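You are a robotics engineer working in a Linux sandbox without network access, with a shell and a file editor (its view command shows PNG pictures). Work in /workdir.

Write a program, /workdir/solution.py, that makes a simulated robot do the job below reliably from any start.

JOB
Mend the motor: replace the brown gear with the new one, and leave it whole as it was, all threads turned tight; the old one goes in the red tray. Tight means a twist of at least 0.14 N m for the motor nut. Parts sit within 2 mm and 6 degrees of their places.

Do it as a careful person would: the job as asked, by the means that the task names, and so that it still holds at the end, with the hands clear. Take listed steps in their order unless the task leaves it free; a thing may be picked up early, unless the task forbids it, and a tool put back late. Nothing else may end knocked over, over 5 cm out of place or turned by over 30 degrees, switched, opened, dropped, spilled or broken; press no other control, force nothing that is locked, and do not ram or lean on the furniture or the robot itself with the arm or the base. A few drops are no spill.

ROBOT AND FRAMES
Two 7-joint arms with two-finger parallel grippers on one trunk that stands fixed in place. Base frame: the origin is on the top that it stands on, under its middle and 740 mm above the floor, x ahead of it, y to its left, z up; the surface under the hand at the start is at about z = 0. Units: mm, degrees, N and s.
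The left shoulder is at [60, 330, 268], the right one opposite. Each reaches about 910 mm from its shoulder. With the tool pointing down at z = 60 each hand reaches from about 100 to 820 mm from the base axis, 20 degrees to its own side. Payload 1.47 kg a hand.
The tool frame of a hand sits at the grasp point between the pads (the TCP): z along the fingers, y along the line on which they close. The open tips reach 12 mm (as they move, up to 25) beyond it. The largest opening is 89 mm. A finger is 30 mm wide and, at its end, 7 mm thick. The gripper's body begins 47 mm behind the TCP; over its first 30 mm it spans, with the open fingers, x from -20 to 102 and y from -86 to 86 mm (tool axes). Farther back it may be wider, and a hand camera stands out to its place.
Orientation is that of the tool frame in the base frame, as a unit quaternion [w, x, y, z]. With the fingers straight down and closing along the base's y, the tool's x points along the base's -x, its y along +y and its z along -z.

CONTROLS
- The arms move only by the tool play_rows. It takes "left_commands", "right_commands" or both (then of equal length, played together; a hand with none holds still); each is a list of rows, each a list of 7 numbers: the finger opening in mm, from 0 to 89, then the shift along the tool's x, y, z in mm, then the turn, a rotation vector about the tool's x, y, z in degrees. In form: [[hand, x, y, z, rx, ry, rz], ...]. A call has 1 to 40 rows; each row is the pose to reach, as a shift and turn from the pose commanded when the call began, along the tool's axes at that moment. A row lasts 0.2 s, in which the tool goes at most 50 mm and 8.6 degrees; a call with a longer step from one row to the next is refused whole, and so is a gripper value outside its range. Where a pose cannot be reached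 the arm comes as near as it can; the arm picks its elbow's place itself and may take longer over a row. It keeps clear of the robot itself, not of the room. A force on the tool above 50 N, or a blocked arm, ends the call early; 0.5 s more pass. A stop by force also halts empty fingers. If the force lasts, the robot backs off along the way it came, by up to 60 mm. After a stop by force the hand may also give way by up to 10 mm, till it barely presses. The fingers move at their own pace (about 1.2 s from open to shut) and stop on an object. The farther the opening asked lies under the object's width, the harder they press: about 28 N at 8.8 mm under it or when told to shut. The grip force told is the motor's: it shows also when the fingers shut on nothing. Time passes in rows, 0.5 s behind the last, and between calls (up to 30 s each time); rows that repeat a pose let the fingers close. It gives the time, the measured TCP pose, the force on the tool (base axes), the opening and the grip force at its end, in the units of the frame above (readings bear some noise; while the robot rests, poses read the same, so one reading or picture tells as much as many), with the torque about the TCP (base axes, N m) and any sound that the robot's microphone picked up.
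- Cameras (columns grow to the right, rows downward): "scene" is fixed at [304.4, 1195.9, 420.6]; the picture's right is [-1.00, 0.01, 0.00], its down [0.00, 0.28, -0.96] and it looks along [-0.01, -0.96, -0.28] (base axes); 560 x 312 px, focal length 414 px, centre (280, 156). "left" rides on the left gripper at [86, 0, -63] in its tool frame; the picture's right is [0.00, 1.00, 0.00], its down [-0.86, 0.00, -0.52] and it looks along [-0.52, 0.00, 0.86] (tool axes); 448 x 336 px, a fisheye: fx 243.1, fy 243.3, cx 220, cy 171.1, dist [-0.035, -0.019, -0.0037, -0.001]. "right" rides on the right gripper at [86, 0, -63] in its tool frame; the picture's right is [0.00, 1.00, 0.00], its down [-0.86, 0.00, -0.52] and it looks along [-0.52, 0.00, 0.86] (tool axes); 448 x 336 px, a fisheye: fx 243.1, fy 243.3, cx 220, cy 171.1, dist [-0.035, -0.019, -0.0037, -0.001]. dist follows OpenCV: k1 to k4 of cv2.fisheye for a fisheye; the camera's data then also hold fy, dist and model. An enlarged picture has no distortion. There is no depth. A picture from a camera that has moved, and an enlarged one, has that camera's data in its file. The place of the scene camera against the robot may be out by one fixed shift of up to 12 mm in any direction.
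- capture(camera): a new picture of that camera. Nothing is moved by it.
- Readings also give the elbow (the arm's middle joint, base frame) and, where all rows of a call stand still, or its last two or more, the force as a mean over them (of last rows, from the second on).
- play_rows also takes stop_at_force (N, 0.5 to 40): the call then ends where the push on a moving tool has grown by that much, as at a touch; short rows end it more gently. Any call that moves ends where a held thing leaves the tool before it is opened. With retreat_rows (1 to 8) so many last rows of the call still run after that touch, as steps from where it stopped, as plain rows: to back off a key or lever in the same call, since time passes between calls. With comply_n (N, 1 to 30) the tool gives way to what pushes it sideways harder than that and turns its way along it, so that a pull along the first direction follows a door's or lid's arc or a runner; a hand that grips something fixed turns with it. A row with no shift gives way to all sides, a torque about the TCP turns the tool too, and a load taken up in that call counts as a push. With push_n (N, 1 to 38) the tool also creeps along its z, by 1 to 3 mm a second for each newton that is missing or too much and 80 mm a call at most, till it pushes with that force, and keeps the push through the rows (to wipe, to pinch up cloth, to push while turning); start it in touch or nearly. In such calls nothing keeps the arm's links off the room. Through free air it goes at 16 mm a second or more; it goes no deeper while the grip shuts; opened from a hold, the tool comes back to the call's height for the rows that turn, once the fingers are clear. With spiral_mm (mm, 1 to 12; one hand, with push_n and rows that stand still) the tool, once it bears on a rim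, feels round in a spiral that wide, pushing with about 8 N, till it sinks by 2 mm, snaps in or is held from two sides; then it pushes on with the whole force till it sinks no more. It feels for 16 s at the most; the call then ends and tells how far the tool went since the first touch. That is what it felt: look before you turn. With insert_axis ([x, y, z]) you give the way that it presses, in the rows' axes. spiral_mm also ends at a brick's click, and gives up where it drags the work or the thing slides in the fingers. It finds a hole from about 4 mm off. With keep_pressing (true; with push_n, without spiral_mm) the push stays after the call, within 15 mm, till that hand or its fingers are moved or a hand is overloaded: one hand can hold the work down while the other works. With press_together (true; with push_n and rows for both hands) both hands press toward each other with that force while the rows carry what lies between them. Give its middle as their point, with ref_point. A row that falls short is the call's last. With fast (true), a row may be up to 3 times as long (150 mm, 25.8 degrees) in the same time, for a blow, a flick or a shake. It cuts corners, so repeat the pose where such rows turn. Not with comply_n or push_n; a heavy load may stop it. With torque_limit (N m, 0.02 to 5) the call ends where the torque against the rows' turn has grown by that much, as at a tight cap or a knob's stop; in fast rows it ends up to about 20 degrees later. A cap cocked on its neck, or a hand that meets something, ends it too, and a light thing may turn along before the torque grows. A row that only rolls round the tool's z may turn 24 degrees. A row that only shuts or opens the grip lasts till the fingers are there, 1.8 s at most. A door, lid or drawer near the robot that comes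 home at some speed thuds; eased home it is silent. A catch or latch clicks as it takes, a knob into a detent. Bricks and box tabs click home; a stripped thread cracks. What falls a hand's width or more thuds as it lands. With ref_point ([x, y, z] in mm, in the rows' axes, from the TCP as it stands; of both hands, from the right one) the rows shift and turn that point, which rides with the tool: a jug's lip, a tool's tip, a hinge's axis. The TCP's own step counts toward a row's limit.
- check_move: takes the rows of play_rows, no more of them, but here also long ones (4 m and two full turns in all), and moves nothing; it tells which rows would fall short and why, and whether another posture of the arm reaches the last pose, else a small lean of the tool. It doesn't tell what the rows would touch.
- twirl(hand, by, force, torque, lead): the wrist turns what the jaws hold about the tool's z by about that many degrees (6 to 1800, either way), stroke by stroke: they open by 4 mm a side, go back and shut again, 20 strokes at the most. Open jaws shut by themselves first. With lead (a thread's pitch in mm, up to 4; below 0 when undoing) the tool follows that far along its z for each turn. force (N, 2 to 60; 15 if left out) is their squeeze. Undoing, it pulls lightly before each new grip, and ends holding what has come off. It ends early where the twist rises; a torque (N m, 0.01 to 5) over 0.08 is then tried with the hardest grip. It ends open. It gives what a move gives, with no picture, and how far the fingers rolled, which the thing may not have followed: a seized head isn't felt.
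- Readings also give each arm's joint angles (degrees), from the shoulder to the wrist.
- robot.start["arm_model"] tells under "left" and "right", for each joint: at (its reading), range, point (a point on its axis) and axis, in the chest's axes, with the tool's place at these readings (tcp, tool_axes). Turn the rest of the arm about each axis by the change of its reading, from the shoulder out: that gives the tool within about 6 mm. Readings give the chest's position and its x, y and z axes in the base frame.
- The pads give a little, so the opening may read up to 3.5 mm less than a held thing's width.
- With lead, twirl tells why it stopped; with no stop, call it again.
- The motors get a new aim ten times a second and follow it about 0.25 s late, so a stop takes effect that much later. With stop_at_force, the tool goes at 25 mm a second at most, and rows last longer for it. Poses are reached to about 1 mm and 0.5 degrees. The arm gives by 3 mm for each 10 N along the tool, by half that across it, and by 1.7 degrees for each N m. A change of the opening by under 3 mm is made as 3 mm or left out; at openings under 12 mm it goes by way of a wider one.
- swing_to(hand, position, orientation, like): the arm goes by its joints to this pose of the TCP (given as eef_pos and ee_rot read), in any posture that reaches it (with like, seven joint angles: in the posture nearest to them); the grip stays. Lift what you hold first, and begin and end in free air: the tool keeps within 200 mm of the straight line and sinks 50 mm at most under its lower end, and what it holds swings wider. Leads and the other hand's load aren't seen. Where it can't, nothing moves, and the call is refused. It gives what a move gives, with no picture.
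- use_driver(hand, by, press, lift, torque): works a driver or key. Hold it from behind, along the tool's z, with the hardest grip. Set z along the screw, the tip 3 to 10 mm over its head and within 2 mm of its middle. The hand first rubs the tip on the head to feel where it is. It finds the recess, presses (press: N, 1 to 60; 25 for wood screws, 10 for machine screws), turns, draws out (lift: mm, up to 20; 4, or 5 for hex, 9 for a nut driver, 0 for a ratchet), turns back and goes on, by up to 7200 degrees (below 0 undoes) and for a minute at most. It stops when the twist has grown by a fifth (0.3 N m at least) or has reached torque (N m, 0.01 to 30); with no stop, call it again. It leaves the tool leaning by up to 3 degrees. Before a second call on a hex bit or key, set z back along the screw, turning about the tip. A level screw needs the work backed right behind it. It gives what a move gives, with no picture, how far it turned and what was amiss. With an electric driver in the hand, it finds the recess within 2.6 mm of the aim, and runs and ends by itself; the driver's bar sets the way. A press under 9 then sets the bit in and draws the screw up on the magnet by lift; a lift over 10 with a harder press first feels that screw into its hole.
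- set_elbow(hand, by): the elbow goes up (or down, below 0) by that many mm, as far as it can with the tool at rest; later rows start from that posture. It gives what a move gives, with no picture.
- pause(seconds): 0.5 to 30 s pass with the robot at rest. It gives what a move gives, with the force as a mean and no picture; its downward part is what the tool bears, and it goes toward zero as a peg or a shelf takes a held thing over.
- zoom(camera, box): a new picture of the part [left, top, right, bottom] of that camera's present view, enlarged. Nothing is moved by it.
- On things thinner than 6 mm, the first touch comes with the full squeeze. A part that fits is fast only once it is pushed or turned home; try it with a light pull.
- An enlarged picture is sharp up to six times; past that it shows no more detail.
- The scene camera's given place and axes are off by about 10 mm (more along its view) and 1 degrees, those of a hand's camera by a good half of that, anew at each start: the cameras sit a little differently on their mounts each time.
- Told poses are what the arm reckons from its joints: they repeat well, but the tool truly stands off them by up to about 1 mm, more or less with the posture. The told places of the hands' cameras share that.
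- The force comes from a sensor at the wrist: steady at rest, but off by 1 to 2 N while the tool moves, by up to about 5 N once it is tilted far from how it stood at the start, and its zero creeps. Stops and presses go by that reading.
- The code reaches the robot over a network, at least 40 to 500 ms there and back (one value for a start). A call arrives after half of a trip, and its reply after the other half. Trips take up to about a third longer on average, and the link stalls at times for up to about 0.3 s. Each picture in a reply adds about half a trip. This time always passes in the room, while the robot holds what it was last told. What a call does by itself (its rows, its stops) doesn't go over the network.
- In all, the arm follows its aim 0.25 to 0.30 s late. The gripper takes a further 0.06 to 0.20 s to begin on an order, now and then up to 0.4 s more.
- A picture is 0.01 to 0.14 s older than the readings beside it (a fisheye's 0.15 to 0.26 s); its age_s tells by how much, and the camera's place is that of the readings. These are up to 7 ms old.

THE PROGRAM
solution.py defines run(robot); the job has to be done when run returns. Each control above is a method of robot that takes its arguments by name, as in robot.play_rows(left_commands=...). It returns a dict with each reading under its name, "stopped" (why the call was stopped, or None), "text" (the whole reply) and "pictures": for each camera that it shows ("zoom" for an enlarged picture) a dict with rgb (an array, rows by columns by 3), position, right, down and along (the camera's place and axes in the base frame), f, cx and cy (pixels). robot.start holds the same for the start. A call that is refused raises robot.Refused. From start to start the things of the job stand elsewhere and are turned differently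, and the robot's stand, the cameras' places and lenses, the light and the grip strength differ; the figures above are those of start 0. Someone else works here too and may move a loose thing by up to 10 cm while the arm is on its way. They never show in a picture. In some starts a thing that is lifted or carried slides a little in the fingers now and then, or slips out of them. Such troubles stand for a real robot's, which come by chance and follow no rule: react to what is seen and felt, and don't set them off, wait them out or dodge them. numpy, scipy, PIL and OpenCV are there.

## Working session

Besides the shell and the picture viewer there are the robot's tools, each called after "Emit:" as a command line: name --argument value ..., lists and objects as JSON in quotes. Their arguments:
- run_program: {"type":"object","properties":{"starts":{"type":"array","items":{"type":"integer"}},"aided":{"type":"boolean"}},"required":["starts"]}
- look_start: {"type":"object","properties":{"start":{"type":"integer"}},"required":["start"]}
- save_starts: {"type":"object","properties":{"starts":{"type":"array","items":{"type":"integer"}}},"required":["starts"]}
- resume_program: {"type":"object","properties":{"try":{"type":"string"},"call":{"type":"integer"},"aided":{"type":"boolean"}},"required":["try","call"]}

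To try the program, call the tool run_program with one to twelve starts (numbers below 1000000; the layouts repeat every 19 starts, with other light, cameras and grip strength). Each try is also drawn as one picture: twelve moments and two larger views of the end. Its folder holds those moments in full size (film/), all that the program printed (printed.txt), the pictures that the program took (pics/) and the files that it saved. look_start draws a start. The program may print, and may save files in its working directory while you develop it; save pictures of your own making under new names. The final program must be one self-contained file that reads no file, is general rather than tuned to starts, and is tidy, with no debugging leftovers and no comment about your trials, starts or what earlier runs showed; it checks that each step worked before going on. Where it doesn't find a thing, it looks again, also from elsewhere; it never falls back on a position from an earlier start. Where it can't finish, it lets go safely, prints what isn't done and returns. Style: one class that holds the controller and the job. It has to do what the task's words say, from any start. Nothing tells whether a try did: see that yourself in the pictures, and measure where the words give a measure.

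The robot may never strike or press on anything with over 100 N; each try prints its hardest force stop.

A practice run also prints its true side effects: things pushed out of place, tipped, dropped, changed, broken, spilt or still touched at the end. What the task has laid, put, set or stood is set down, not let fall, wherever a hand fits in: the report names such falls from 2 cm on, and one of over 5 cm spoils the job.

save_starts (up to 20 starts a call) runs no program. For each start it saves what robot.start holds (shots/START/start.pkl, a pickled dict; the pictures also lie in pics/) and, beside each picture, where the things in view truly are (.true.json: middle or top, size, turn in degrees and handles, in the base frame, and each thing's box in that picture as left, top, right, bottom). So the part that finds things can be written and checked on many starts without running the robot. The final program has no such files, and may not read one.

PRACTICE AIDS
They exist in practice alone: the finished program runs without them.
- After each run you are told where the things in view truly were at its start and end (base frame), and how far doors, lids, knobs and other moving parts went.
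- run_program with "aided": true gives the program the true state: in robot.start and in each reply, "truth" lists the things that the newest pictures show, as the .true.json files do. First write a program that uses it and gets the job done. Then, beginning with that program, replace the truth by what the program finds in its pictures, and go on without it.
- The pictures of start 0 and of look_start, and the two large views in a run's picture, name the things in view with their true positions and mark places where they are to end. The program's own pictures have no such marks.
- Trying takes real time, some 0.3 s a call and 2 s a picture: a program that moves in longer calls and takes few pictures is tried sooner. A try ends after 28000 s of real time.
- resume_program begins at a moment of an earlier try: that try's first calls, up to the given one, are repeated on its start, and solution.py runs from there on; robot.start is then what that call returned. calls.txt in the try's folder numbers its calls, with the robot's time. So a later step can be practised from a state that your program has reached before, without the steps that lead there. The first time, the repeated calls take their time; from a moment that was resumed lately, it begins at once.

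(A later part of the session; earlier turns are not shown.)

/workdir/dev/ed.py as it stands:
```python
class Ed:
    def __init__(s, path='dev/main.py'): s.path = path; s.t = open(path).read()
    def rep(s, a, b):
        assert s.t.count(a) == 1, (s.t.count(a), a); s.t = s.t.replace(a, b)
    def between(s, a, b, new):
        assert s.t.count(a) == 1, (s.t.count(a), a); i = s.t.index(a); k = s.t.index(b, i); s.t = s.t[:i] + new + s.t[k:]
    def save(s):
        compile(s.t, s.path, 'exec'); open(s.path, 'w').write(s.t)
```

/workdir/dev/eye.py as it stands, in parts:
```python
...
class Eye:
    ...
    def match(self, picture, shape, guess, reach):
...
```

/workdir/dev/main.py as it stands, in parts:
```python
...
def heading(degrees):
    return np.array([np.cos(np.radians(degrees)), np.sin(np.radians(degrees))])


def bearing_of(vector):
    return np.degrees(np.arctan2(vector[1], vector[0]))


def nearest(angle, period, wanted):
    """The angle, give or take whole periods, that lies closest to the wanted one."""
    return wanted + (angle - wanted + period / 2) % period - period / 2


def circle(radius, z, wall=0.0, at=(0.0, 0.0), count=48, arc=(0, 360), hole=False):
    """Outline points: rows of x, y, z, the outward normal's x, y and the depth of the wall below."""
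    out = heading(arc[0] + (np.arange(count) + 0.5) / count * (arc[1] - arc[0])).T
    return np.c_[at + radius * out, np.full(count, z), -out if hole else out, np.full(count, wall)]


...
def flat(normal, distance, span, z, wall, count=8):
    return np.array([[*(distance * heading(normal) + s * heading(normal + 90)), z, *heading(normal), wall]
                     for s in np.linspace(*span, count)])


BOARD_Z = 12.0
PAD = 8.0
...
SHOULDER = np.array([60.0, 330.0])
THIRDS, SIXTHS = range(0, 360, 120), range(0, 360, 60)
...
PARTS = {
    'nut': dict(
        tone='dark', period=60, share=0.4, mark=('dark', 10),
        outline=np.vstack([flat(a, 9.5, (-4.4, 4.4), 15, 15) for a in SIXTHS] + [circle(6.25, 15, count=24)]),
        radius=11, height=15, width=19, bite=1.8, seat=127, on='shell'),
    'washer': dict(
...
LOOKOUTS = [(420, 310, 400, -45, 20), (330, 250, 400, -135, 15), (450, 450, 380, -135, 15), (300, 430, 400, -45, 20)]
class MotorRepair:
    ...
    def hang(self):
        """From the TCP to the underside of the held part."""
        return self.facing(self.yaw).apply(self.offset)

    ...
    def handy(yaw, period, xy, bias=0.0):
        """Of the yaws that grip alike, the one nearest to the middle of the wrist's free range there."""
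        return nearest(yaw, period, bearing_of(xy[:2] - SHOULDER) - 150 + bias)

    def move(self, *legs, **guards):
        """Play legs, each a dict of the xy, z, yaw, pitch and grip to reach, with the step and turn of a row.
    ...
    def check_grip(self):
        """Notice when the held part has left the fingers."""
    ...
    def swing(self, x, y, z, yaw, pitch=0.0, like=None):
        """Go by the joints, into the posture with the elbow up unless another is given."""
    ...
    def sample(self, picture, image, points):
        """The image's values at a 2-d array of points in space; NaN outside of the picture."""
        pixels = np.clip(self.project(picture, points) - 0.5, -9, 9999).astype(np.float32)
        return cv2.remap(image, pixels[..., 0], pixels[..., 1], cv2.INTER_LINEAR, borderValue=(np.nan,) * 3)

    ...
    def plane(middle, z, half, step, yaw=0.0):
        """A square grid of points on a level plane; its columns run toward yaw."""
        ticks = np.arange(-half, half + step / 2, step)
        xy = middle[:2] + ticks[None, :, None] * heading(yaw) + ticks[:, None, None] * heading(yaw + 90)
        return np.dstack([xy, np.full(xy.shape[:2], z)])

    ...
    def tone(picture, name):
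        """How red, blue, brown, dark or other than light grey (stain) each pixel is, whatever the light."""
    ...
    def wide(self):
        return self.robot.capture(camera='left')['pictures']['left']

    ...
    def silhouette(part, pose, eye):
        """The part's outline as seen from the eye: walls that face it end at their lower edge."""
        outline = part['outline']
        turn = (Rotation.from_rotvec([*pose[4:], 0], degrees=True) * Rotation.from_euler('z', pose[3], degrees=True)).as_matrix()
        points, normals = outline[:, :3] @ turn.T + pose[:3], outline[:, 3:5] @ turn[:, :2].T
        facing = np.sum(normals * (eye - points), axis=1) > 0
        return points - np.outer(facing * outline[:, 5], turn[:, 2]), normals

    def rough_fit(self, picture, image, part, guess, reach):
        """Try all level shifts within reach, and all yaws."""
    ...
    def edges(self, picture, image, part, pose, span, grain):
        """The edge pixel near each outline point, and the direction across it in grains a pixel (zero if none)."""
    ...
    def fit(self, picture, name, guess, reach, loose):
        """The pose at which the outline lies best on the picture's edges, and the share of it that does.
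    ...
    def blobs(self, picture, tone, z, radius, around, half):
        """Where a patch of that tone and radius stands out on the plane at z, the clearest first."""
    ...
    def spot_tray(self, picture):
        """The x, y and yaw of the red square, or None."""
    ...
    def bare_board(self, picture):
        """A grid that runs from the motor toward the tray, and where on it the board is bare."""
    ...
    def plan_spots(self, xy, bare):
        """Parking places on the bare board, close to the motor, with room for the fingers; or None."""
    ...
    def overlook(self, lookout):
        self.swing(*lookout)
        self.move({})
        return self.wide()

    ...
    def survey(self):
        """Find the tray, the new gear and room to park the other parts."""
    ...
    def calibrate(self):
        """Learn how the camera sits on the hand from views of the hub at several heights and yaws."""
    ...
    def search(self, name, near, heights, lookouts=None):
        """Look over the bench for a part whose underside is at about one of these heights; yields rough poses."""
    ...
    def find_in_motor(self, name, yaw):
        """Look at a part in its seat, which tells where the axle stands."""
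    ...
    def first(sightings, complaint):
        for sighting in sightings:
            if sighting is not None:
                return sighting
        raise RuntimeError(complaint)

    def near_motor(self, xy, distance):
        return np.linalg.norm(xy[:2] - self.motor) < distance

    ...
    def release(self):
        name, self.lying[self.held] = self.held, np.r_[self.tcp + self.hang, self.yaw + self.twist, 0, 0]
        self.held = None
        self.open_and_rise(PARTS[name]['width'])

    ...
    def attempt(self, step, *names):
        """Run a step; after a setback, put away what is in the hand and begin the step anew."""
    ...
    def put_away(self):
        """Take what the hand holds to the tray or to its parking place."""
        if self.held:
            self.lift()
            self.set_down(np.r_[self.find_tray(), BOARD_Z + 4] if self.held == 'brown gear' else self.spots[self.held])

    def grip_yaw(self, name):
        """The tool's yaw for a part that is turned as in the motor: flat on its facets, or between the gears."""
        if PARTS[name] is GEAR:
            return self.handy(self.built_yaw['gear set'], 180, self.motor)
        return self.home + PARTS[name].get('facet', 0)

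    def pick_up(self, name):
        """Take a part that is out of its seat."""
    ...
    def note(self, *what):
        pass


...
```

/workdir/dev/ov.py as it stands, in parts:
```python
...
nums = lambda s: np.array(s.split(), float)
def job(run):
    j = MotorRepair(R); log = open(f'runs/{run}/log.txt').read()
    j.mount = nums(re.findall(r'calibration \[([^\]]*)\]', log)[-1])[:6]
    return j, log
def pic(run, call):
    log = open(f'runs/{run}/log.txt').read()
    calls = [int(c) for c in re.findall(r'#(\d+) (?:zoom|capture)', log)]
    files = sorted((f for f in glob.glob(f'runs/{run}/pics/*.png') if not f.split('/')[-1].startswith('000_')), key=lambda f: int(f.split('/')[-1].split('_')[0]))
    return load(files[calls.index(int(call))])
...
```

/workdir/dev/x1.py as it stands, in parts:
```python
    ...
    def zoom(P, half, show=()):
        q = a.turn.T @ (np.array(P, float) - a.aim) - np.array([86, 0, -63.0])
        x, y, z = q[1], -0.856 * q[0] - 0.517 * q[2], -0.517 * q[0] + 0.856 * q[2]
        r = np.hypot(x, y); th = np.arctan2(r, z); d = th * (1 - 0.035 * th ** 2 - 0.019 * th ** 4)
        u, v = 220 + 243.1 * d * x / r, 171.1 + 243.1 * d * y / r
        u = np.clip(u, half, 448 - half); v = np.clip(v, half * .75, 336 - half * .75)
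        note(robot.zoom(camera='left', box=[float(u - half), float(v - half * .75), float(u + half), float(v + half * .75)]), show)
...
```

```bash
cd /workdir && cp dev/main.py dev/main_v2.py && cat > /tmp/e1.py <<'EOF'
import sys; sys.path.insert(0, 'dev')
from ed import Ed
e = Ed()
e.between("    def rough_fit(", "    def edges(", '''    def matches(self, picture, name, guess, reach):
        """Try the outline at all yaws and all level shifts within reach: the best few as (score, pose), best first."""
        part, step = PARTS[name], 0.6
        eye = picture['position'] + np.c_[picture['right'], picture['down'], picture['along']] @ self.mount[:3]
        z = guess[2] + part['outline'][:, 2].mean()
        poses = [np.r_[guess[:3], guess[3] + turn, guess[4:]] for turn in np.arange(-part['period'] / 2, part['period'] / 2 + 0.1, 3)]
        outlines = [self.silhouette(part, pose, eye) for pose in poses]
        cells = [np.round(((eye + (p - eye) * (z - eye[2]) / (p[:, 2:] - eye[2]))[:, :2] - guess[:2]) / step).astype(int) for p, _ in outlines]
        rim, shift = np.abs(cells).max(), int(reach / step)
        above = self.sample(picture, self.tone(picture, part['tone']), self.plane(guess, z, (rim + shift) * step, step))
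        fall = np.nan_to_num(np.dstack(np.gradient(-cv2.GaussianBlur(above, (0, 0), 1))[::-1]))
        fall /= np.maximum(np.linalg.norm(fall, axis=2, keepdims=True), 0.04)
        scores = []
        for cell, (_, normals) in zip(cells, outlines):
            stencil = np.zeros((2 * rim + 1, 2 * rim + 1, 2), np.float32)
            np.add.at(stencil, (cell[:, 1] + rim, cell[:, 0] + rim), normals[:, :2] / len(cell))
            scores.append(cv2.matchTemplate(fall, stencil, cv2.TM_CCORR))
        score, turn = np.max(scores, axis=0), np.argmax(scores, axis=0)
        peaks = np.argwhere(score == cv2.dilate(score, np.ones((25, 25))))
        return [(score[i, j], poses[turn[i, j]] + step * np.array([j - shift, i - shift, 0, 0, 0, 0]))
                for i, j in peaks[np.argsort(-score[tuple(peaks.T)])[:4]]]

''')
e.rep("pose = self.rough_fit(picture, image, part, guess, reach)", "_, pose = self.matches(picture, name, guess, reach)[0]")
e.rep("outline=np.vstack([flat(a, 9.5, (-4.4, 4.4), 15, 15) for a in SIXTHS] + [circle(6.25, 15, count=24)]),",
      "outline=np.vstack([flat(a, 9.5, (-4.4, 4.4), 15, wall) for a in SIXTHS for wall in (0, 15)]),")
e.save()
EOF
python3 /tmp/e1.py && cat > dev/reg.py <<'EOF'
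"""regression over logged close-ups: python3 dev/reg.py name run..."""
import sys, re, time; sys.path.insert(0, 'dev')
from ov import *
def allfits(run):
    j, log = job(run)
    for call, rest in re.findall(r'#(\d+) zoom[^\n]*\n((?:    [^\n]*\n)*)', log):
        for name, loose, share, pose, d in re.findall(r'fit ([\w ]+?) loose=(\d) share=(\S+) \[([^\]]*)\] \[([^\]]*)\]', rest):
            yield int(call), name, int(loose), float(share), nums(pose), nums(pose) - nums(d)
if __name__ == '__main__':
    for run in sys.argv[2:]:
        j, log = job(run); j.note = lambda *a: None
        cal = int(re.findall(r'#(\d+) zoom[^\n]*\n[^\n]*\n    calibration', log)[-1])
        for call, name, loose, share, pose, guess in allfits(run):
            if call <= cal or (sys.argv[1] != 'all' and name != sys.argv[1]) or np.abs(pose - guess)[:2].max() > 9: continue
            t = time.time(); got, s = j.fit(pic(run, call), name, guess, 9, bool(loose))
            d = got - pose; d[3] = nearest(d[3], PARTS[name]['period'] or 360, 0)
            if sys.argv[1] != 'all' or (share > PARTS[name]['share'] and (np.abs(d[:2]).max() > 0.3 or s < share - 0.05)):
                print(run, call, name, loose, f'{share:.2f}->{s:.2f}', got, d, f'{time.time() - t:.2f}s')
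EOF
python3 dev/reg.py nut 025_start0 025_start5 025_start16 025_start3 025_start12 025_start14 024_start13 2>&1 | awk '$4==0 || $5 ~ /->0.[4-9]|->1/' | cut -c1-170 | head -70
```

```text
025_start0 36 nut 0 0.22->0.77 [ 226.98  261.13  127.   -135.07    0.      0.  ] [-2.76 -3.51  0.    2.12  0.    0.  ] 0.09s
025_start0 38 nut 0 0.58->0.77 [ 226.99  261.01  127.   -134.99    0.      0.  ] [ 0.02  0.03  0.   -0.02  0.    0.  ] 0.08s
025_start0 60 nut 0 0.97->0.35 [561.63 487.77  12.   -44.4    0.     0.  ] [ 3.16  3.25  0.   -0.66  0.    0.  ] 0.08s
025_start0 60 nut 1 0.97->0.49 [560.57 485.14  11.95 -43.61  -9.77   3.3 ] [ 2.07  0.59 -0.1   0.12 -9.84  3.4 ] 0.10s
025_start0 205 nut 0 0.93->0.34 [561.17 487.63  12.   -44.27   0.     0.  ] [ 3.2   3.28  0.   -0.53  0.    0.  ] 0.09s
025_start0 205 nut 1 0.92->0.47 [560.24 485.13  12.43 -43.56  -9.81   3.21] [ 2.16  0.66  0.08  0.1  -9.89  3.34] 0.10s
025_start0 211 nut 0 0.53->0.56 [221.96 234.15 154.6   -7.9    0.     0.  ] [-0.1   0.03  0.    6.72  0.    0.  ] 0.09s
025_start0 211 nut 1 0.54->0.67 [221.75 233.76 154.35  -9.5   -1.07   2.21] [-0.17 -0.4  -0.33  4.56 -0.66  1.48] 0.10s
025_start5 25 nut 0 0.19->0.75 [ 298.26  190.03  127.   -134.78    0.      0.  ] [-1.96 -2.72  0.   20.79  0.    0.  ] 0.08s
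025_start5 27 nut 0 0.31->0.75 [ 298.29  190.14  127.   -134.76    0.      0.  ] [ -2.41  -2.29   0.   -29.54   0.     0.  ] 0.08s
025_start5 32 nut 1 0.97->0.98 [ 297.28  188.    123.96 -134.63   -5.58    2.78] [ 0.02  0.04  0.33 -0.12 -0.01 -0.01] 0.13s
025_start5 34 nut 0 0.22->0.75 [ 298.17  189.7   127.   -134.76    0.      0.  ] [-1.72 -3.04  0.   18.14  0.    0.  ] 0.08s
025_start5 49 nut 1 0.33->0.48 [ 555.57  169.91  155.01 -117.33    9.94   13.91] [-13.54  11.58  15.26 -18.55  11.31  13.5 ] 0.10s
025_start5 58 nut 1 0.29->0.42 [ 560.55  159.04  146.21 -136.74  -14.01   11.26] [-12.04   3.76  18.73  17.65 -23.39  11.02] 0.12s
025_start5 68 nut 0 0.24->0.75 [ 298.15  189.61  127.   -134.77    0.      0.  ] [-2.16 -2.84  0.   19.91  0.    0.  ] 0.08s
025_start5 70 nut 0 0.24->0.77 [ 298.17  189.41  127.   -134.77    0.      0.  ] [-2.09 -2.84  0.   19.31  0.    0.  ] 0.08s
025_start5 75 nut 1 0.97->1.00 [ 296.25  187.01  124.59 -134.69   -9.25    6.07] [-0.75 -0.85  0.69 -0.09 -3.61  3.15] 0.08s
025_start5 77 nut 0 0.21->0.75 [ 298.15  189.9   127.   -134.8     0.      0.  ] [-2.03 -2.61  0.   23.26  0.    0.  ] 0.08s
025_start5 90 nut 1 0.28->0.45 [ -44.33   76.48   83.36 -125.76   21.92   -1.21] [-49.42 -32.91 -45.28  -5.85   4.28   2.88] 0.13s
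025_start5 93 nut 1 0.32->0.54 [ 561.27  157.97  142.4  -119.54    1.79   12.49] [-10.12   8.53  10.18 -22.83   4.45  11.05] 0.10s
025_start5 100 nut 1 0.28->0.50 [ 536.6   173.21  181.84 -128.31   -3.62   10.05] [-37.44  28.39  58.18  23.65  -4.92   7.57] 0.13s
025_start5 109 nut 0 0.44->0.75 [ 298.19  190.27  127.   -134.81    0.      0.  ] [-0.    0.02  0.    0.01  0.    0.  ] 0.07s
025_start5 132 nut 0 0.82->0.42 [591.85 372.84  12.   -42.84   0.     0.  ] [2.88 3.13 0.   0.53 0.   0.  ] 0.08s
025_start5 132 nut 1 0.82->0.43 [591.81 371.25  12.09 -42.89  -5.93  -0.17] [ 2.79  1.48 -0.05  0.46 -6.06 -0.03] 0.09s
025_start5 277 nut 0 0.82->0.48 [591.59 372.97  12.   -42.85   0.     0.  ] [2.95 3.19 0.   0.52 0.   0.  ] 0.08s
025_start5 277 nut 1 0.82->0.52 [591.05 371.64  12.13 -42.86  -4.83   1.76] [ 2.39  1.85  0.13  0.51 -4.89  1.88] 0.08s
025_start5 283 nut 0 0.74->0.58 [291.83 163.27 155.3  -15.65   0.     0.  ] [-0.03  0.04  0.    0.03  0.    0.  ] 0.08s
025_start5 283 nut 1 0.74->0.65 [291.61 162.95 155.04 -16.8   -0.22   1.76] [-0.23 -0.24 -0.17 -1.04 -0.7   1.79] 0.09s
025_start16 20 nut 0 0.17->0.75 [ 227.07  190.2   127.   -134.95    0.      0.  ] [-2.   -2.92  0.   25.59  0.    0.  ] 0.07s
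025_start16 22 nut 0 0.21->0.76 [ 226.94  189.97  127.   -134.9     0.      0.  ] [ -2.85  -1.84   0.   -18.29   0.     0.  ] 0.07s
025_start16 49 nut 1 0.69->0.47 [ 242.35  198.7   159.11 -135.83  -16.15   13.53] [ 14.41   8.28  30.08   0.11 -14.82  14.55] 0.08s
025_start16 51 nut 0 0.19->0.75 [ 227.1   190.17  127.   -134.99    0.      0.  ] [-2.06 -2.67  0.   23.58  0.    0.  ] 0.08s
025_start16 60 nut 0 0.32->0.75 [ 227.26  190.19  127.   -134.92    0.      0.  ] [ -0.01   0.06   0.   -29.85   0.     0.  ] 0.08s
025_start16 79 nut 0 0.21->0.75 [ 227.03  190.36  127.   -134.93    0.      0.  ] [-1.68 -3.08  0.   20.03  0.    0.  ] 0.08s
025_start16 81 nut 0 0.22->0.76 [ 227.08  190.18  127.   -134.91    0.      0.  ] [-2.25 -2.45  0.   26.87  0.    0.  ] 0.08s
025_start16 110 nut 0 0.19->0.75 [ 226.96  190.13  127.   -134.97    0.      0.  ] [-1.9  -3.    0.   23.76  0.    0.  ] 0.07s
025_start16 119 nut 0 0.28->0.75 [ 227.09  190.23  127.   -135.01    0.      0.  ] [-2.16 -3.06  0.   11.47  0.    0.  ] 0.08s
025_start16 138 nut 0 0.19->0.75 [ 227.06  190.35  127.   -134.91    0.      0.  ] [-1.44 -3.21  0.   13.81  0.    0.  ] 0.08s
025_start16 140 nut 0 0.19->0.76 [ 227.03  189.94  127.   -134.92    0.      0.  ] [-1.81 -2.87  0.   16.82  0.    0.  ] 0.08s
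025_start16 147 nut 1 0.29->0.51 [   7.65   58.76  175.24 -154.72    5.3    -6.58] [ 56.82  47.74  48.33 -20.38   9.59  -7.41] 0.12s
025_start16 160 nut 0 0.24->0.75 [ 226.94  189.97  127.   -134.92    0.      0.  ] [-2.46 -2.86  0.   19.75  0.    0.  ] 0.08s
025_start16 174 nut 0 0.26->0.75 [ 226.97  190.31  127.   -134.98    0.      0.  ] [-2.62 -2.77  0.   17.72  0.    0.  ] 0.08s
025_start16 183 nut 0 0.22->0.75 [ 227.29  190.15  127.   -134.96    0.      0.  ] [ -2.68  -2.07   0.   -21.49   0.     0.  ] 0.08s
025_start16 187 nut 1 0.32->0.48 [357.17 -11.46 154.99 -86.41   8.49 -10.65] [ 16.7   47.08  25.11 -22.73  -5.77 -36.19] 0.12s
025_start16 201 nut 0 0.25->0.75 [ 226.98  190.02  127.   -134.91    0.      0.  ] [-2.16 -2.73  0.   22.51  0.    0.  ] 0.08s
025_start16 207 nut 0 0.17->0.75 [ 227.22  190.21  127.   -134.95    0.      0.  ] [-2.71 -3.28  0.    8.84  0.    0.  ] 0.08s
025_start16 209 nut 0 0.29->0.76 [ 226.97  190.33  127.   -134.88    0.      0.  ] [-2.33 -2.59  0.   19.72  0.    0.  ] 0.08s
025_start16 243 nut 0 0.53->0.75 [ 227.12  190.59  127.   -134.9     0.      0.  ] [0.03 0.06 0.   0.3  0.   0.  ] 0.08s
025_start16 265 nut 0 0.69->0.31 [561.41 414.99  12.   -43.81   0.     0.  ] [ 3.14  3.23  0.   -0.21  0.    0.  ] 0.09s
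025_start16 265 nut 1 0.69->0.47 [559.76 411.7   11.82 -43.36 -12.27   5.36] [  1.37  -0.29  -0.76   0.23 -12.57   5.39] 0.10s
025_start16 445 nut 0 0.83->0.42 [561.38 414.81  12.   -44.1    0.     0.  ] [ 3.12  3.31  0.   -0.34  0.    0.  ] 0.10s
025_start16 445 nut 1 0.83->0.51 [560.82 412.67  13.09 -43.1   -8.86   2.37] [ 2.3   0.88  0.09  0.3  -8.9   2.49] 0.09s
025_start16 451 nut 0 0.74->0.58 [213.94 167.24 154.9  -24.6    0.     0.  ] [ 0.06 -0.03  0.   -0.24  0.    0.  ] 0.09s
025_start16 451 nut 1 0.78->0.67 [213.95 167.96 155.49 -25.78   0.26   1.33] [-0.09 -0.06 -0.04 -0.44 -0.03  0.92] 0.09s
025_start3 19 nut 0 0.18->0.75 [ 227.23  190.06  127.   -134.76    0.      0.  ] [-1.74 -3.    0.   20.03  0.    0.  ] 0.07s
025_start3 21 nut 0 0.24->0.71 [ 227.04  189.81  127.   -134.89    0.      0.  ] [-1.9  -2.75  0.   18.66  0.    0.  ] 0.08s
025_start3 26 nut 1 0.31->0.56 [   2.41   54.26  171.04 -144.82    4.22   -6.68] [ 55.26  47.74  47.04 -13.21   9.27  -8.34] 0.12s
025_start3 30 nut 1 1.00->1.00 [ 226.39  187.76  125.47 -134.7    -6.28    1.17] [ 0.17  0.63  0.21 -0.06  2.27 -0.52] 0.08s
025_start3 32 nut 0 0.25->0.75 [ 227.38  190.    127.   -134.88    0.      0.  ] [-1.91 -2.99  0.   24.52  0.    0.  ] 0.08s
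025_start3 43 nut 1 0.46->0.42 [ 522.87  162.23  120.14 -148.15   -6.26   -9.45] [  9.63  -4.83 -13.9  -24.91  -6.56 -10.9 ] 0.12s
025_start3 45 nut 0 0.15->0.19 [ 506.97  157.4   127.   -164.38    0.      0.  ] [ -2.88  -7.91   0.   -25.28   0.     0.  ] 0.08s
025_start3 58 nut 1 0.69->0.48 [ 240.17  197.72  156.07 -137.73  -13.27   16.09] [ 13.08   8.52  29.09  -2.68 -13.    16.92] 0.11s
025_start3 60 nut 0 0.22->0.75 [ 227.27  189.9   127.   -134.85    0.      0.  ] [-1.65 -3.21  0.   20.09  0.    0.  ] 0.08s
025_start3 71 nut 0 0.24->0.75 [ 227.42  189.79  127.   -134.83    0.      0.  ] [-1.43 -3.24  0.   12.76  0.    0.  ] 0.08s
025_start3 88 nut 0 0.19->0.75 [ 227.36  190.17  127.   -134.81    0.      0.  ] [-1.48 -3.27  0.   15.24  0.    0.  ] 0.08s
025_start3 93 nut 0 0.22->0.75 [ 227.24  190.04  127.   -134.78    0.      0.  ] [-1.72 -3.03  0.   19.89  0.    0.  ] 0.08s
025_start3 95 nut 0 0.28->0.73 [ 227.09  189.85  127.   -134.92    0.      0.  ] [-1.42 -3.32  0.    8.27  0.    0.  ] 0.08s
025_start3 114 nut 0 0.25->0.75 [ 227.25  189.73  127.   -134.81    0.      0.  ] [-1.7  -3.2   0.   20.27  0.    0.  ] 0.07s
025_start3 118 nut 1 0.32->0.41 [ 451.63  175.6   147.63 -166.19   14.01   13.86] [ -5.17  20.25  23.58 -17.87  26.95  11.42] 0.10s
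025_start3 126 nut 1 0.40->0.40 [ 444.87  175.42  163.55 -161.6    21.35   16.48] [ -3.85  15.27  22.26 -16.63  19.76   8.35] 0.11s
```

```bash
cd /workdir && rm -f /tmp/m.png && python3 dev/ov.py /tmp/m.png 025_start0:60 025_start16:265 025_start5:132 025_start0:211 025_start16:451 025_start5:283 025_start5:109 025_start0:38 025_start5:32 >/dev/null && ls /tmp/m.png
```

```text
/tmp/m.png
```

View /tmp/m.png

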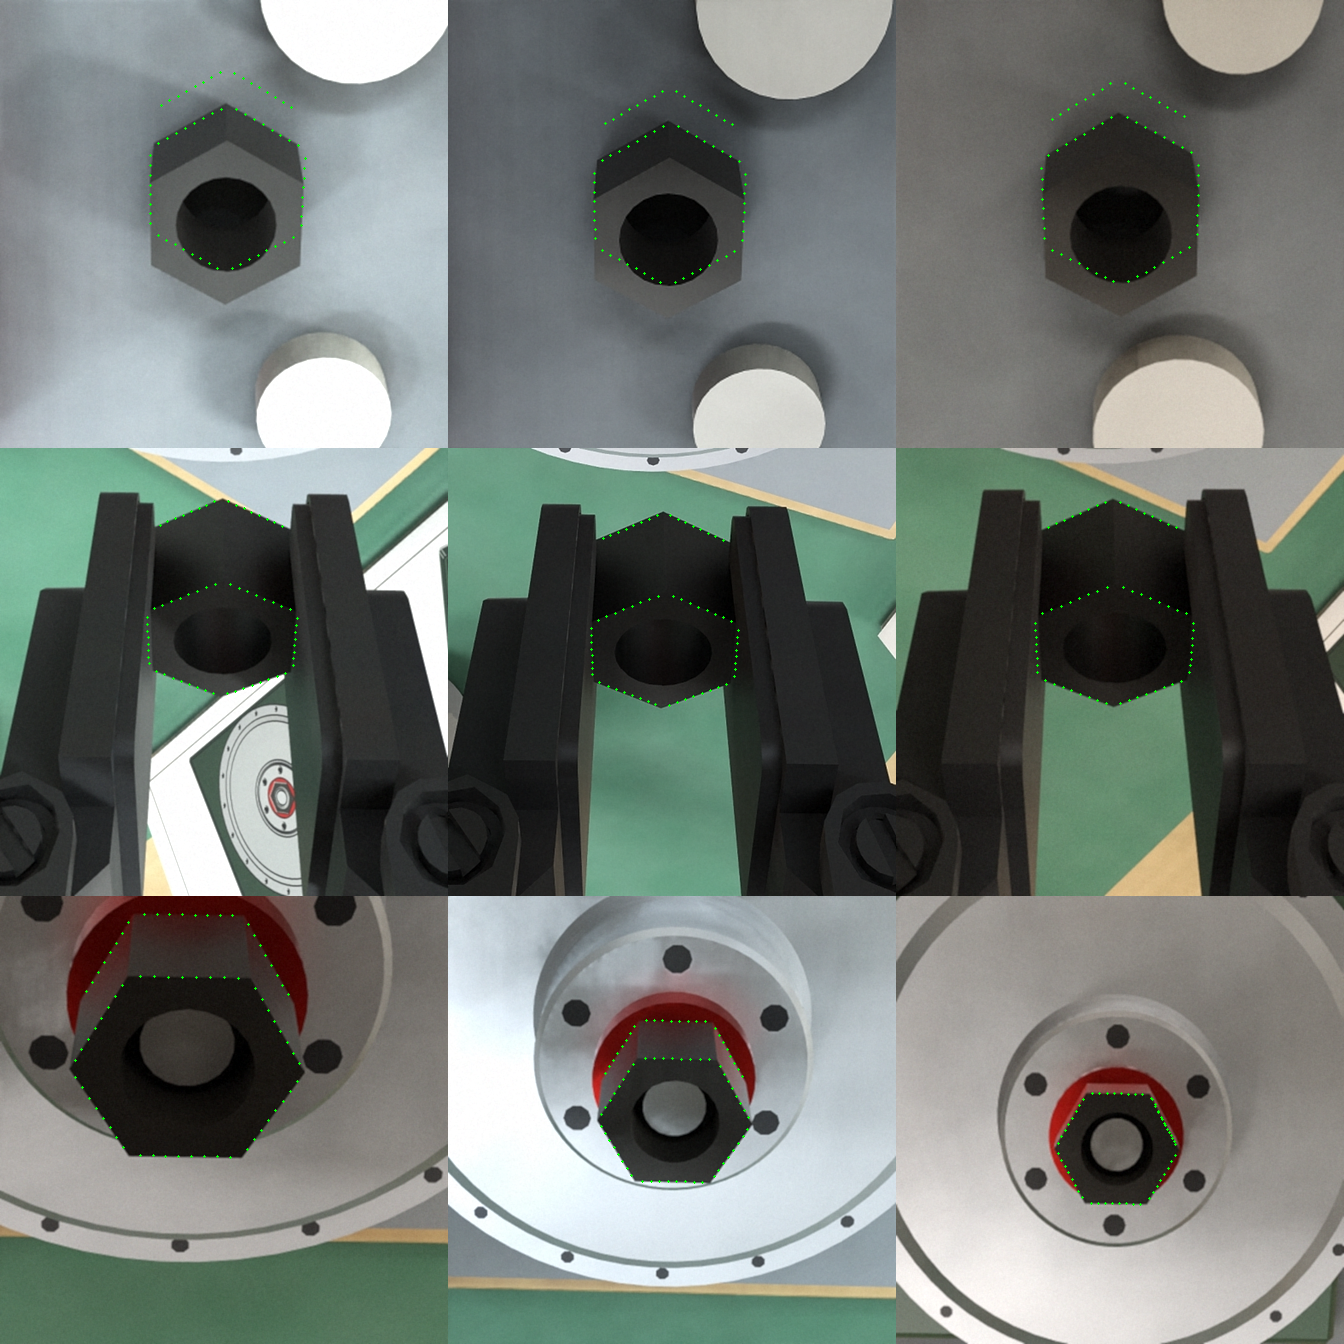

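```bash
cd /workdir && cat > /tmp/e2.py <<'EOF'
import sys, re; sys.path.insert(0, 'dev')
from ed import Ed
e = Ed()
e.rep("outline=np.vstack([flat(a, 9.5, (-4.4, 4.4), 15, wall) for a in SIXTHS for wall in (0, 15)]),",
      "outline=np.vstack([flat(a, 9.5, (-4.4, 4.4), 15, 15) for a in SIXTHS] + [circle(6.25, 15, count=24)]),")
e.t = re.sub(r" mark=\('\w+', \d+\),", "", e.t)
e.rep("""    'washer': dict(""", """    'shaded nut': dict(
        tone='dark', period=60, height=15,
        outline=np.vstack([flat(a, 9.5, (-4.4, 4.4), 15, wall) for a in SIXTHS for wall in (0, 15)])),
    'washer': dict(""")
e.rep("""# Looks: the colour (tone) inside the outline, the turn after which it repeats (period), the share of
# it that has to be seen, and the colour and radius of a patch that shows it from afar (mark).
""", """# Looks: the colour (tone) inside the outline, the turn after which it repeats (period) and the share
# of it that has to be seen. In the hand's shade the nut's top looks darker than its walls.
""")
e.rep("""        pose, share = self.fit(picture, name, np.r_[guess[:4], 0, 0], reach, False)
        if loose:
            free, better = self.fit(picture, name, guess, reach, True)
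""", """        (pose, share), look = max(((self.fit(picture, look, np.r_[guess[:4], 0, 0], reach, False), look)
                                   for look in PARTS if look in (name, 'shaded ' + name)), key=lambda fit: fit[0][1])
        if loose:
            free, better = self.fit(picture, look, guess, reach, True)
""")
e.between("    def blobs(", "    def spot_tray(", "")
e.rep('''"""How red, blue, brown, dark or other than light grey (stain) each pixel is, whatever the light."""''', '''"""How red, blue, brown or dark each pixel is, whatever the light."""''')
e.rep("""        if name == 'stain':
            return np.ptp(colour, axis=2) / total - 0.3 * np.log(g + 8)
""", "")
e.between("    def search(", "    def find_in_motor(", '''    def search(self, name, heights, near=None):
        """Look for a part whose underside is at about one of these heights: near a place, then all over the bench.

        Yields rough poses.
        """
        part = PARTS[name]
        views = [(lookout, np.array(patch, float)) for lookout in LOOKOUTS for patch in PATCHES]
        if near is not None:
            views.insert(0, ((*(near[:2] - 40 * heading(self.home + 180)), 340, self.home, 10), near[:2]))
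        for lookout, patch in views:
            if np.linalg.norm(self.aim - lookout[:3]) > 1:
                self.overlook(lookout)
            picture = self.close_up(np.r_[patch, np.mean(heights) + part['height']], 140)
            found = sorted((match for z in heights for match in self.matches(picture, name, np.r_[patch, z, self.built_yaw.get(name, 0), 0, 0], 135)),
                           key=lambda match: -match[0])
            self.note('search', name, patch, *[np.r_[score, pose[:3]] for score, pose in found[:4]])
            for score, guess in found[:3]:
                if score < 0.3 or np.linalg.norm(self.aim - lookout[:3]) > 1:
                    break
                close_up = self.close_up(guess[:3] + [0, 0, part['height']], min(part['radius'], 40) + 10)
                pose, share = self.fit(close_up, name, guess, 6, loose=True)
                if share > part['share'] + 0.15 and min(abs(pose[2] - np.array(heights))) < 25 and np.hypot(*pose[4:]) < 30:
                    yield pose

''')
e.rep("""(300, 430, 400, -45, 20)]
""", """(300, 430, 400, -45, 20)]
# The middles of the patches of the bench that are searched one by one.
PATCHES = [(250, 230), (470, 450), (470, 210), (230, 470), (470, 680), (690, 400)]
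""")
e.rep("""        self.swing(*lookout)
        self.move({})
        return self.wide()
""", """        self.swing(*lookout)
        self.move({})
""")
e.rep("""        seat = PARTS['shell']['seat']
        for pose in self.search('shell', np.array([380.0, 320.0, seat, 0.0]), [seat], LOOKOUTS):
""", """        for pose in self.search('shell', [PARTS['shell']['seat']]):
""")
e.between("    def survey(", "    def calibrate(", '''    def survey(self):
        """Find the tray and room to park the parts."""
        for lookout in LOOKOUTS:
            self.overlook(lookout)
            picture = self.wide()
            self.tray = self.spot_tray(picture)
            if self.tray is not None:
                self.home = self.handy(bearing_of(self.tray[:2] - self.motor), 180, self.motor)
                self.spots = self.plan_spots(*self.bare_board(picture))
                self.note('survey', self.motor, self.tray, self.home, self.spots and np.ravel(list(self.spots.values())))
                if self.spots:
                    return
        raise RuntimeError('the tray or room to park the parts was not found')

    def find_new_gear(self):
        pose = self.first(self.search('new gear', [BOARD_Z + PAD], self.tray), 'the new gear was not found')
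        self.spots['new gear'] = np.r_[pose[:2], BOARD_Z + PAD]
        self.lying['new gear'] = np.r_[self.spots['new gear'], 0, 0, 0]

''')
e.rep("self.search(name, np.r_[self.motor, seat, turn], [seat])", "self.search(name, [seat], self.motor)")
e.rep("self.search(name, self.lying[name], [BOARD_Z, 40, 70, 100, 125])", "self.search(name, [BOARD_Z, 35, 60, 85, 105, 125], self.lying[name])")
e.rep("""                yield self.spot_tray(self.overlook(lookout))
""", """                self.overlook(lookout)
                yield self.spot_tray(self.wide())
""")
e.rep("""        self.survey()
""", """        self.survey()
        self.find_new_gear()
""")
e.save()
EOF
python3 /tmp/e2.py && python3 dev/reg.py all 025_start0 025_start5 025_start16 024_start13 024_start5 020_start12 2>&1 | cut -c1-170 | head -50
```

```text
025_start0 38 nut 0 0.58->0.25 [ 229.29  263.58  127.   -154.5     0.      0.  ] [  2.32   2.6    0.   -19.53   0.     0.  ] 0.09s
025_start16 49 nut 1 0.69->0.68 [ 226.66  189.68  126.58 -135.7    -0.71   -0.27] [-1.28 -0.74 -2.45  0.24  0.62  0.75] 0.08s
Traceback (most recent call last):
  File "/workdir/dev/reg.py", line 11, in <module>
    j, log = job(run); j.note = lambda *a: None
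             ~~~^^^^^
  File "/workdir/dev/ov.py", line 11, in job
    j.mount = nums(re.findall(r'calibration \[([^\]]*)\]', log)[-1])[:6]
                   ~~~~~~~~~~~~~~~~~~~~~~~~~~~~~~~~~~~~~~~~~~~~^^^^
IndexError: list index out of range
```

```bash
cd /workdir && cat > /tmp/e3.py <<'EOF'
import sys, re; sys.path.insert(0, 'dev')
from ed import Ed
e = Ed()
e.rep("batch, before = poses[first:first + 40], self.yaw", "batch, before, start = poses[first:first + 40], self.yaw, self.aim")
e.rep("""            self.check_grip()
            if stopped:""", """            self.check_grip(start)
            if stopped:""")
e.between("    def check_grip(", "    def swing(", '''    def check_grip(self, start):
        """Notice when the held part has left the fingers on the way from start."""
        if not self.held or self.grip > 0:
            return
        part = PARTS[self.held]
        if self.now['stopped'] and not any(word in self.now['stopped'] for word in ('force', 'torque')):
            self.now = self.robot.pause(seconds=0.5)
        if self.now['left_gripper_width'] < part['width'] - 5:
            name, self.held, xy = self.held, None, (start + self.tcp)[:2] / 2
            self.lying[name] = np.r_[xy, part['seat'] if self.near_motor(xy, 35) else BOARD_Z, self.yaw + self.twist, 0, 0]
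            self.move(dict(grip=part['width'] + 9))
            raise RuntimeError(f'the {name} slipped out of the fingers')

''')
e.rep("""        azimuth = bearing_of([x, y] - SHOULDER)
""", """        azimuth, start = bearing_of([x, y] - SHOULDER), self.aim
""")
e.rep("""        self.check_grip()
        if self.drifted:""", """        self.check_grip(start)
        if self.drifted:""")
e.between("    def attempt(", "    def put_away(", '''    def attempt(self, step, *names):
        """Run a step; after a setback, put away what is in the hand and begin the step anew. Tells whether it worked."""
        for _ in range(6):
            try:
                self.put_away()
                step(*names)
                return True
            except (RuntimeError, self.robot.Refused) as setback:
                print('Setback:', setback)
                self.note('SETBACK', str(setback))
        return False

''')
e.between("    def mend(self):", "    def note(", '''    def withdraw(self):
        """Set down what may still be held, if need be right where it is, and take the hand up."""
        with contextlib.suppress(RuntimeError, self.robot.Refused):
            self.put_away()
        with contextlib.suppress(RuntimeError, self.robot.Refused):
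            if self.held:
                self.move(dict(z=BOARD_Z - self.hang[2], step=5), stop_at_force=4)
                self.release()
        self.move(dict(z=max(self.aim[2], 300), step=30))

    def mend(self):
        covers = ('nut', 'washer', 'shell', 'bearing', 'retainer')
        steps = [(self.clear_right_hand,), (self.find_motor,), (self.survey,), (self.find_new_gear,),
                 *((self.take_off, name) for name in covers),
                 (self.find_brown_gear,), (self.take_off, 'brown gear'), (self.put_on, 'new gear'),
                 *((self.put_on, name) for name in covers[::-1])]
        while steps and self.attempt(*steps[0]):
            steps.pop(0)
        self.withdraw()
        left = [' '.join([step.__name__.replace('_', ' '), *names]) for step, *names in steps]
        print('Not done: ' + ', '.join(left) if left else 'The motor is mended.')

''')
e.rep("import cv2\n", "import contextlib\n\nimport cv2\n")
e.rep("""        yaw = self.handy(self.home, 1, self.motor, 75) if name == 'nut' else self.grip_yaw(name)
        self.pick_up(name)
""", """        yaw = self.handy(self.home, 1, self.motor, 75) if name == 'nut' else self.grip_yaw(name)
        if name == 'retainer':
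            self.swing(*self.motor, 200, self.home)
        self.pick_up(name)
""")
e.save()
EOF
python3 /tmp/e3.py && cat dev/main.py dev/hook.py > solution.py
```

```text
(no output)
```

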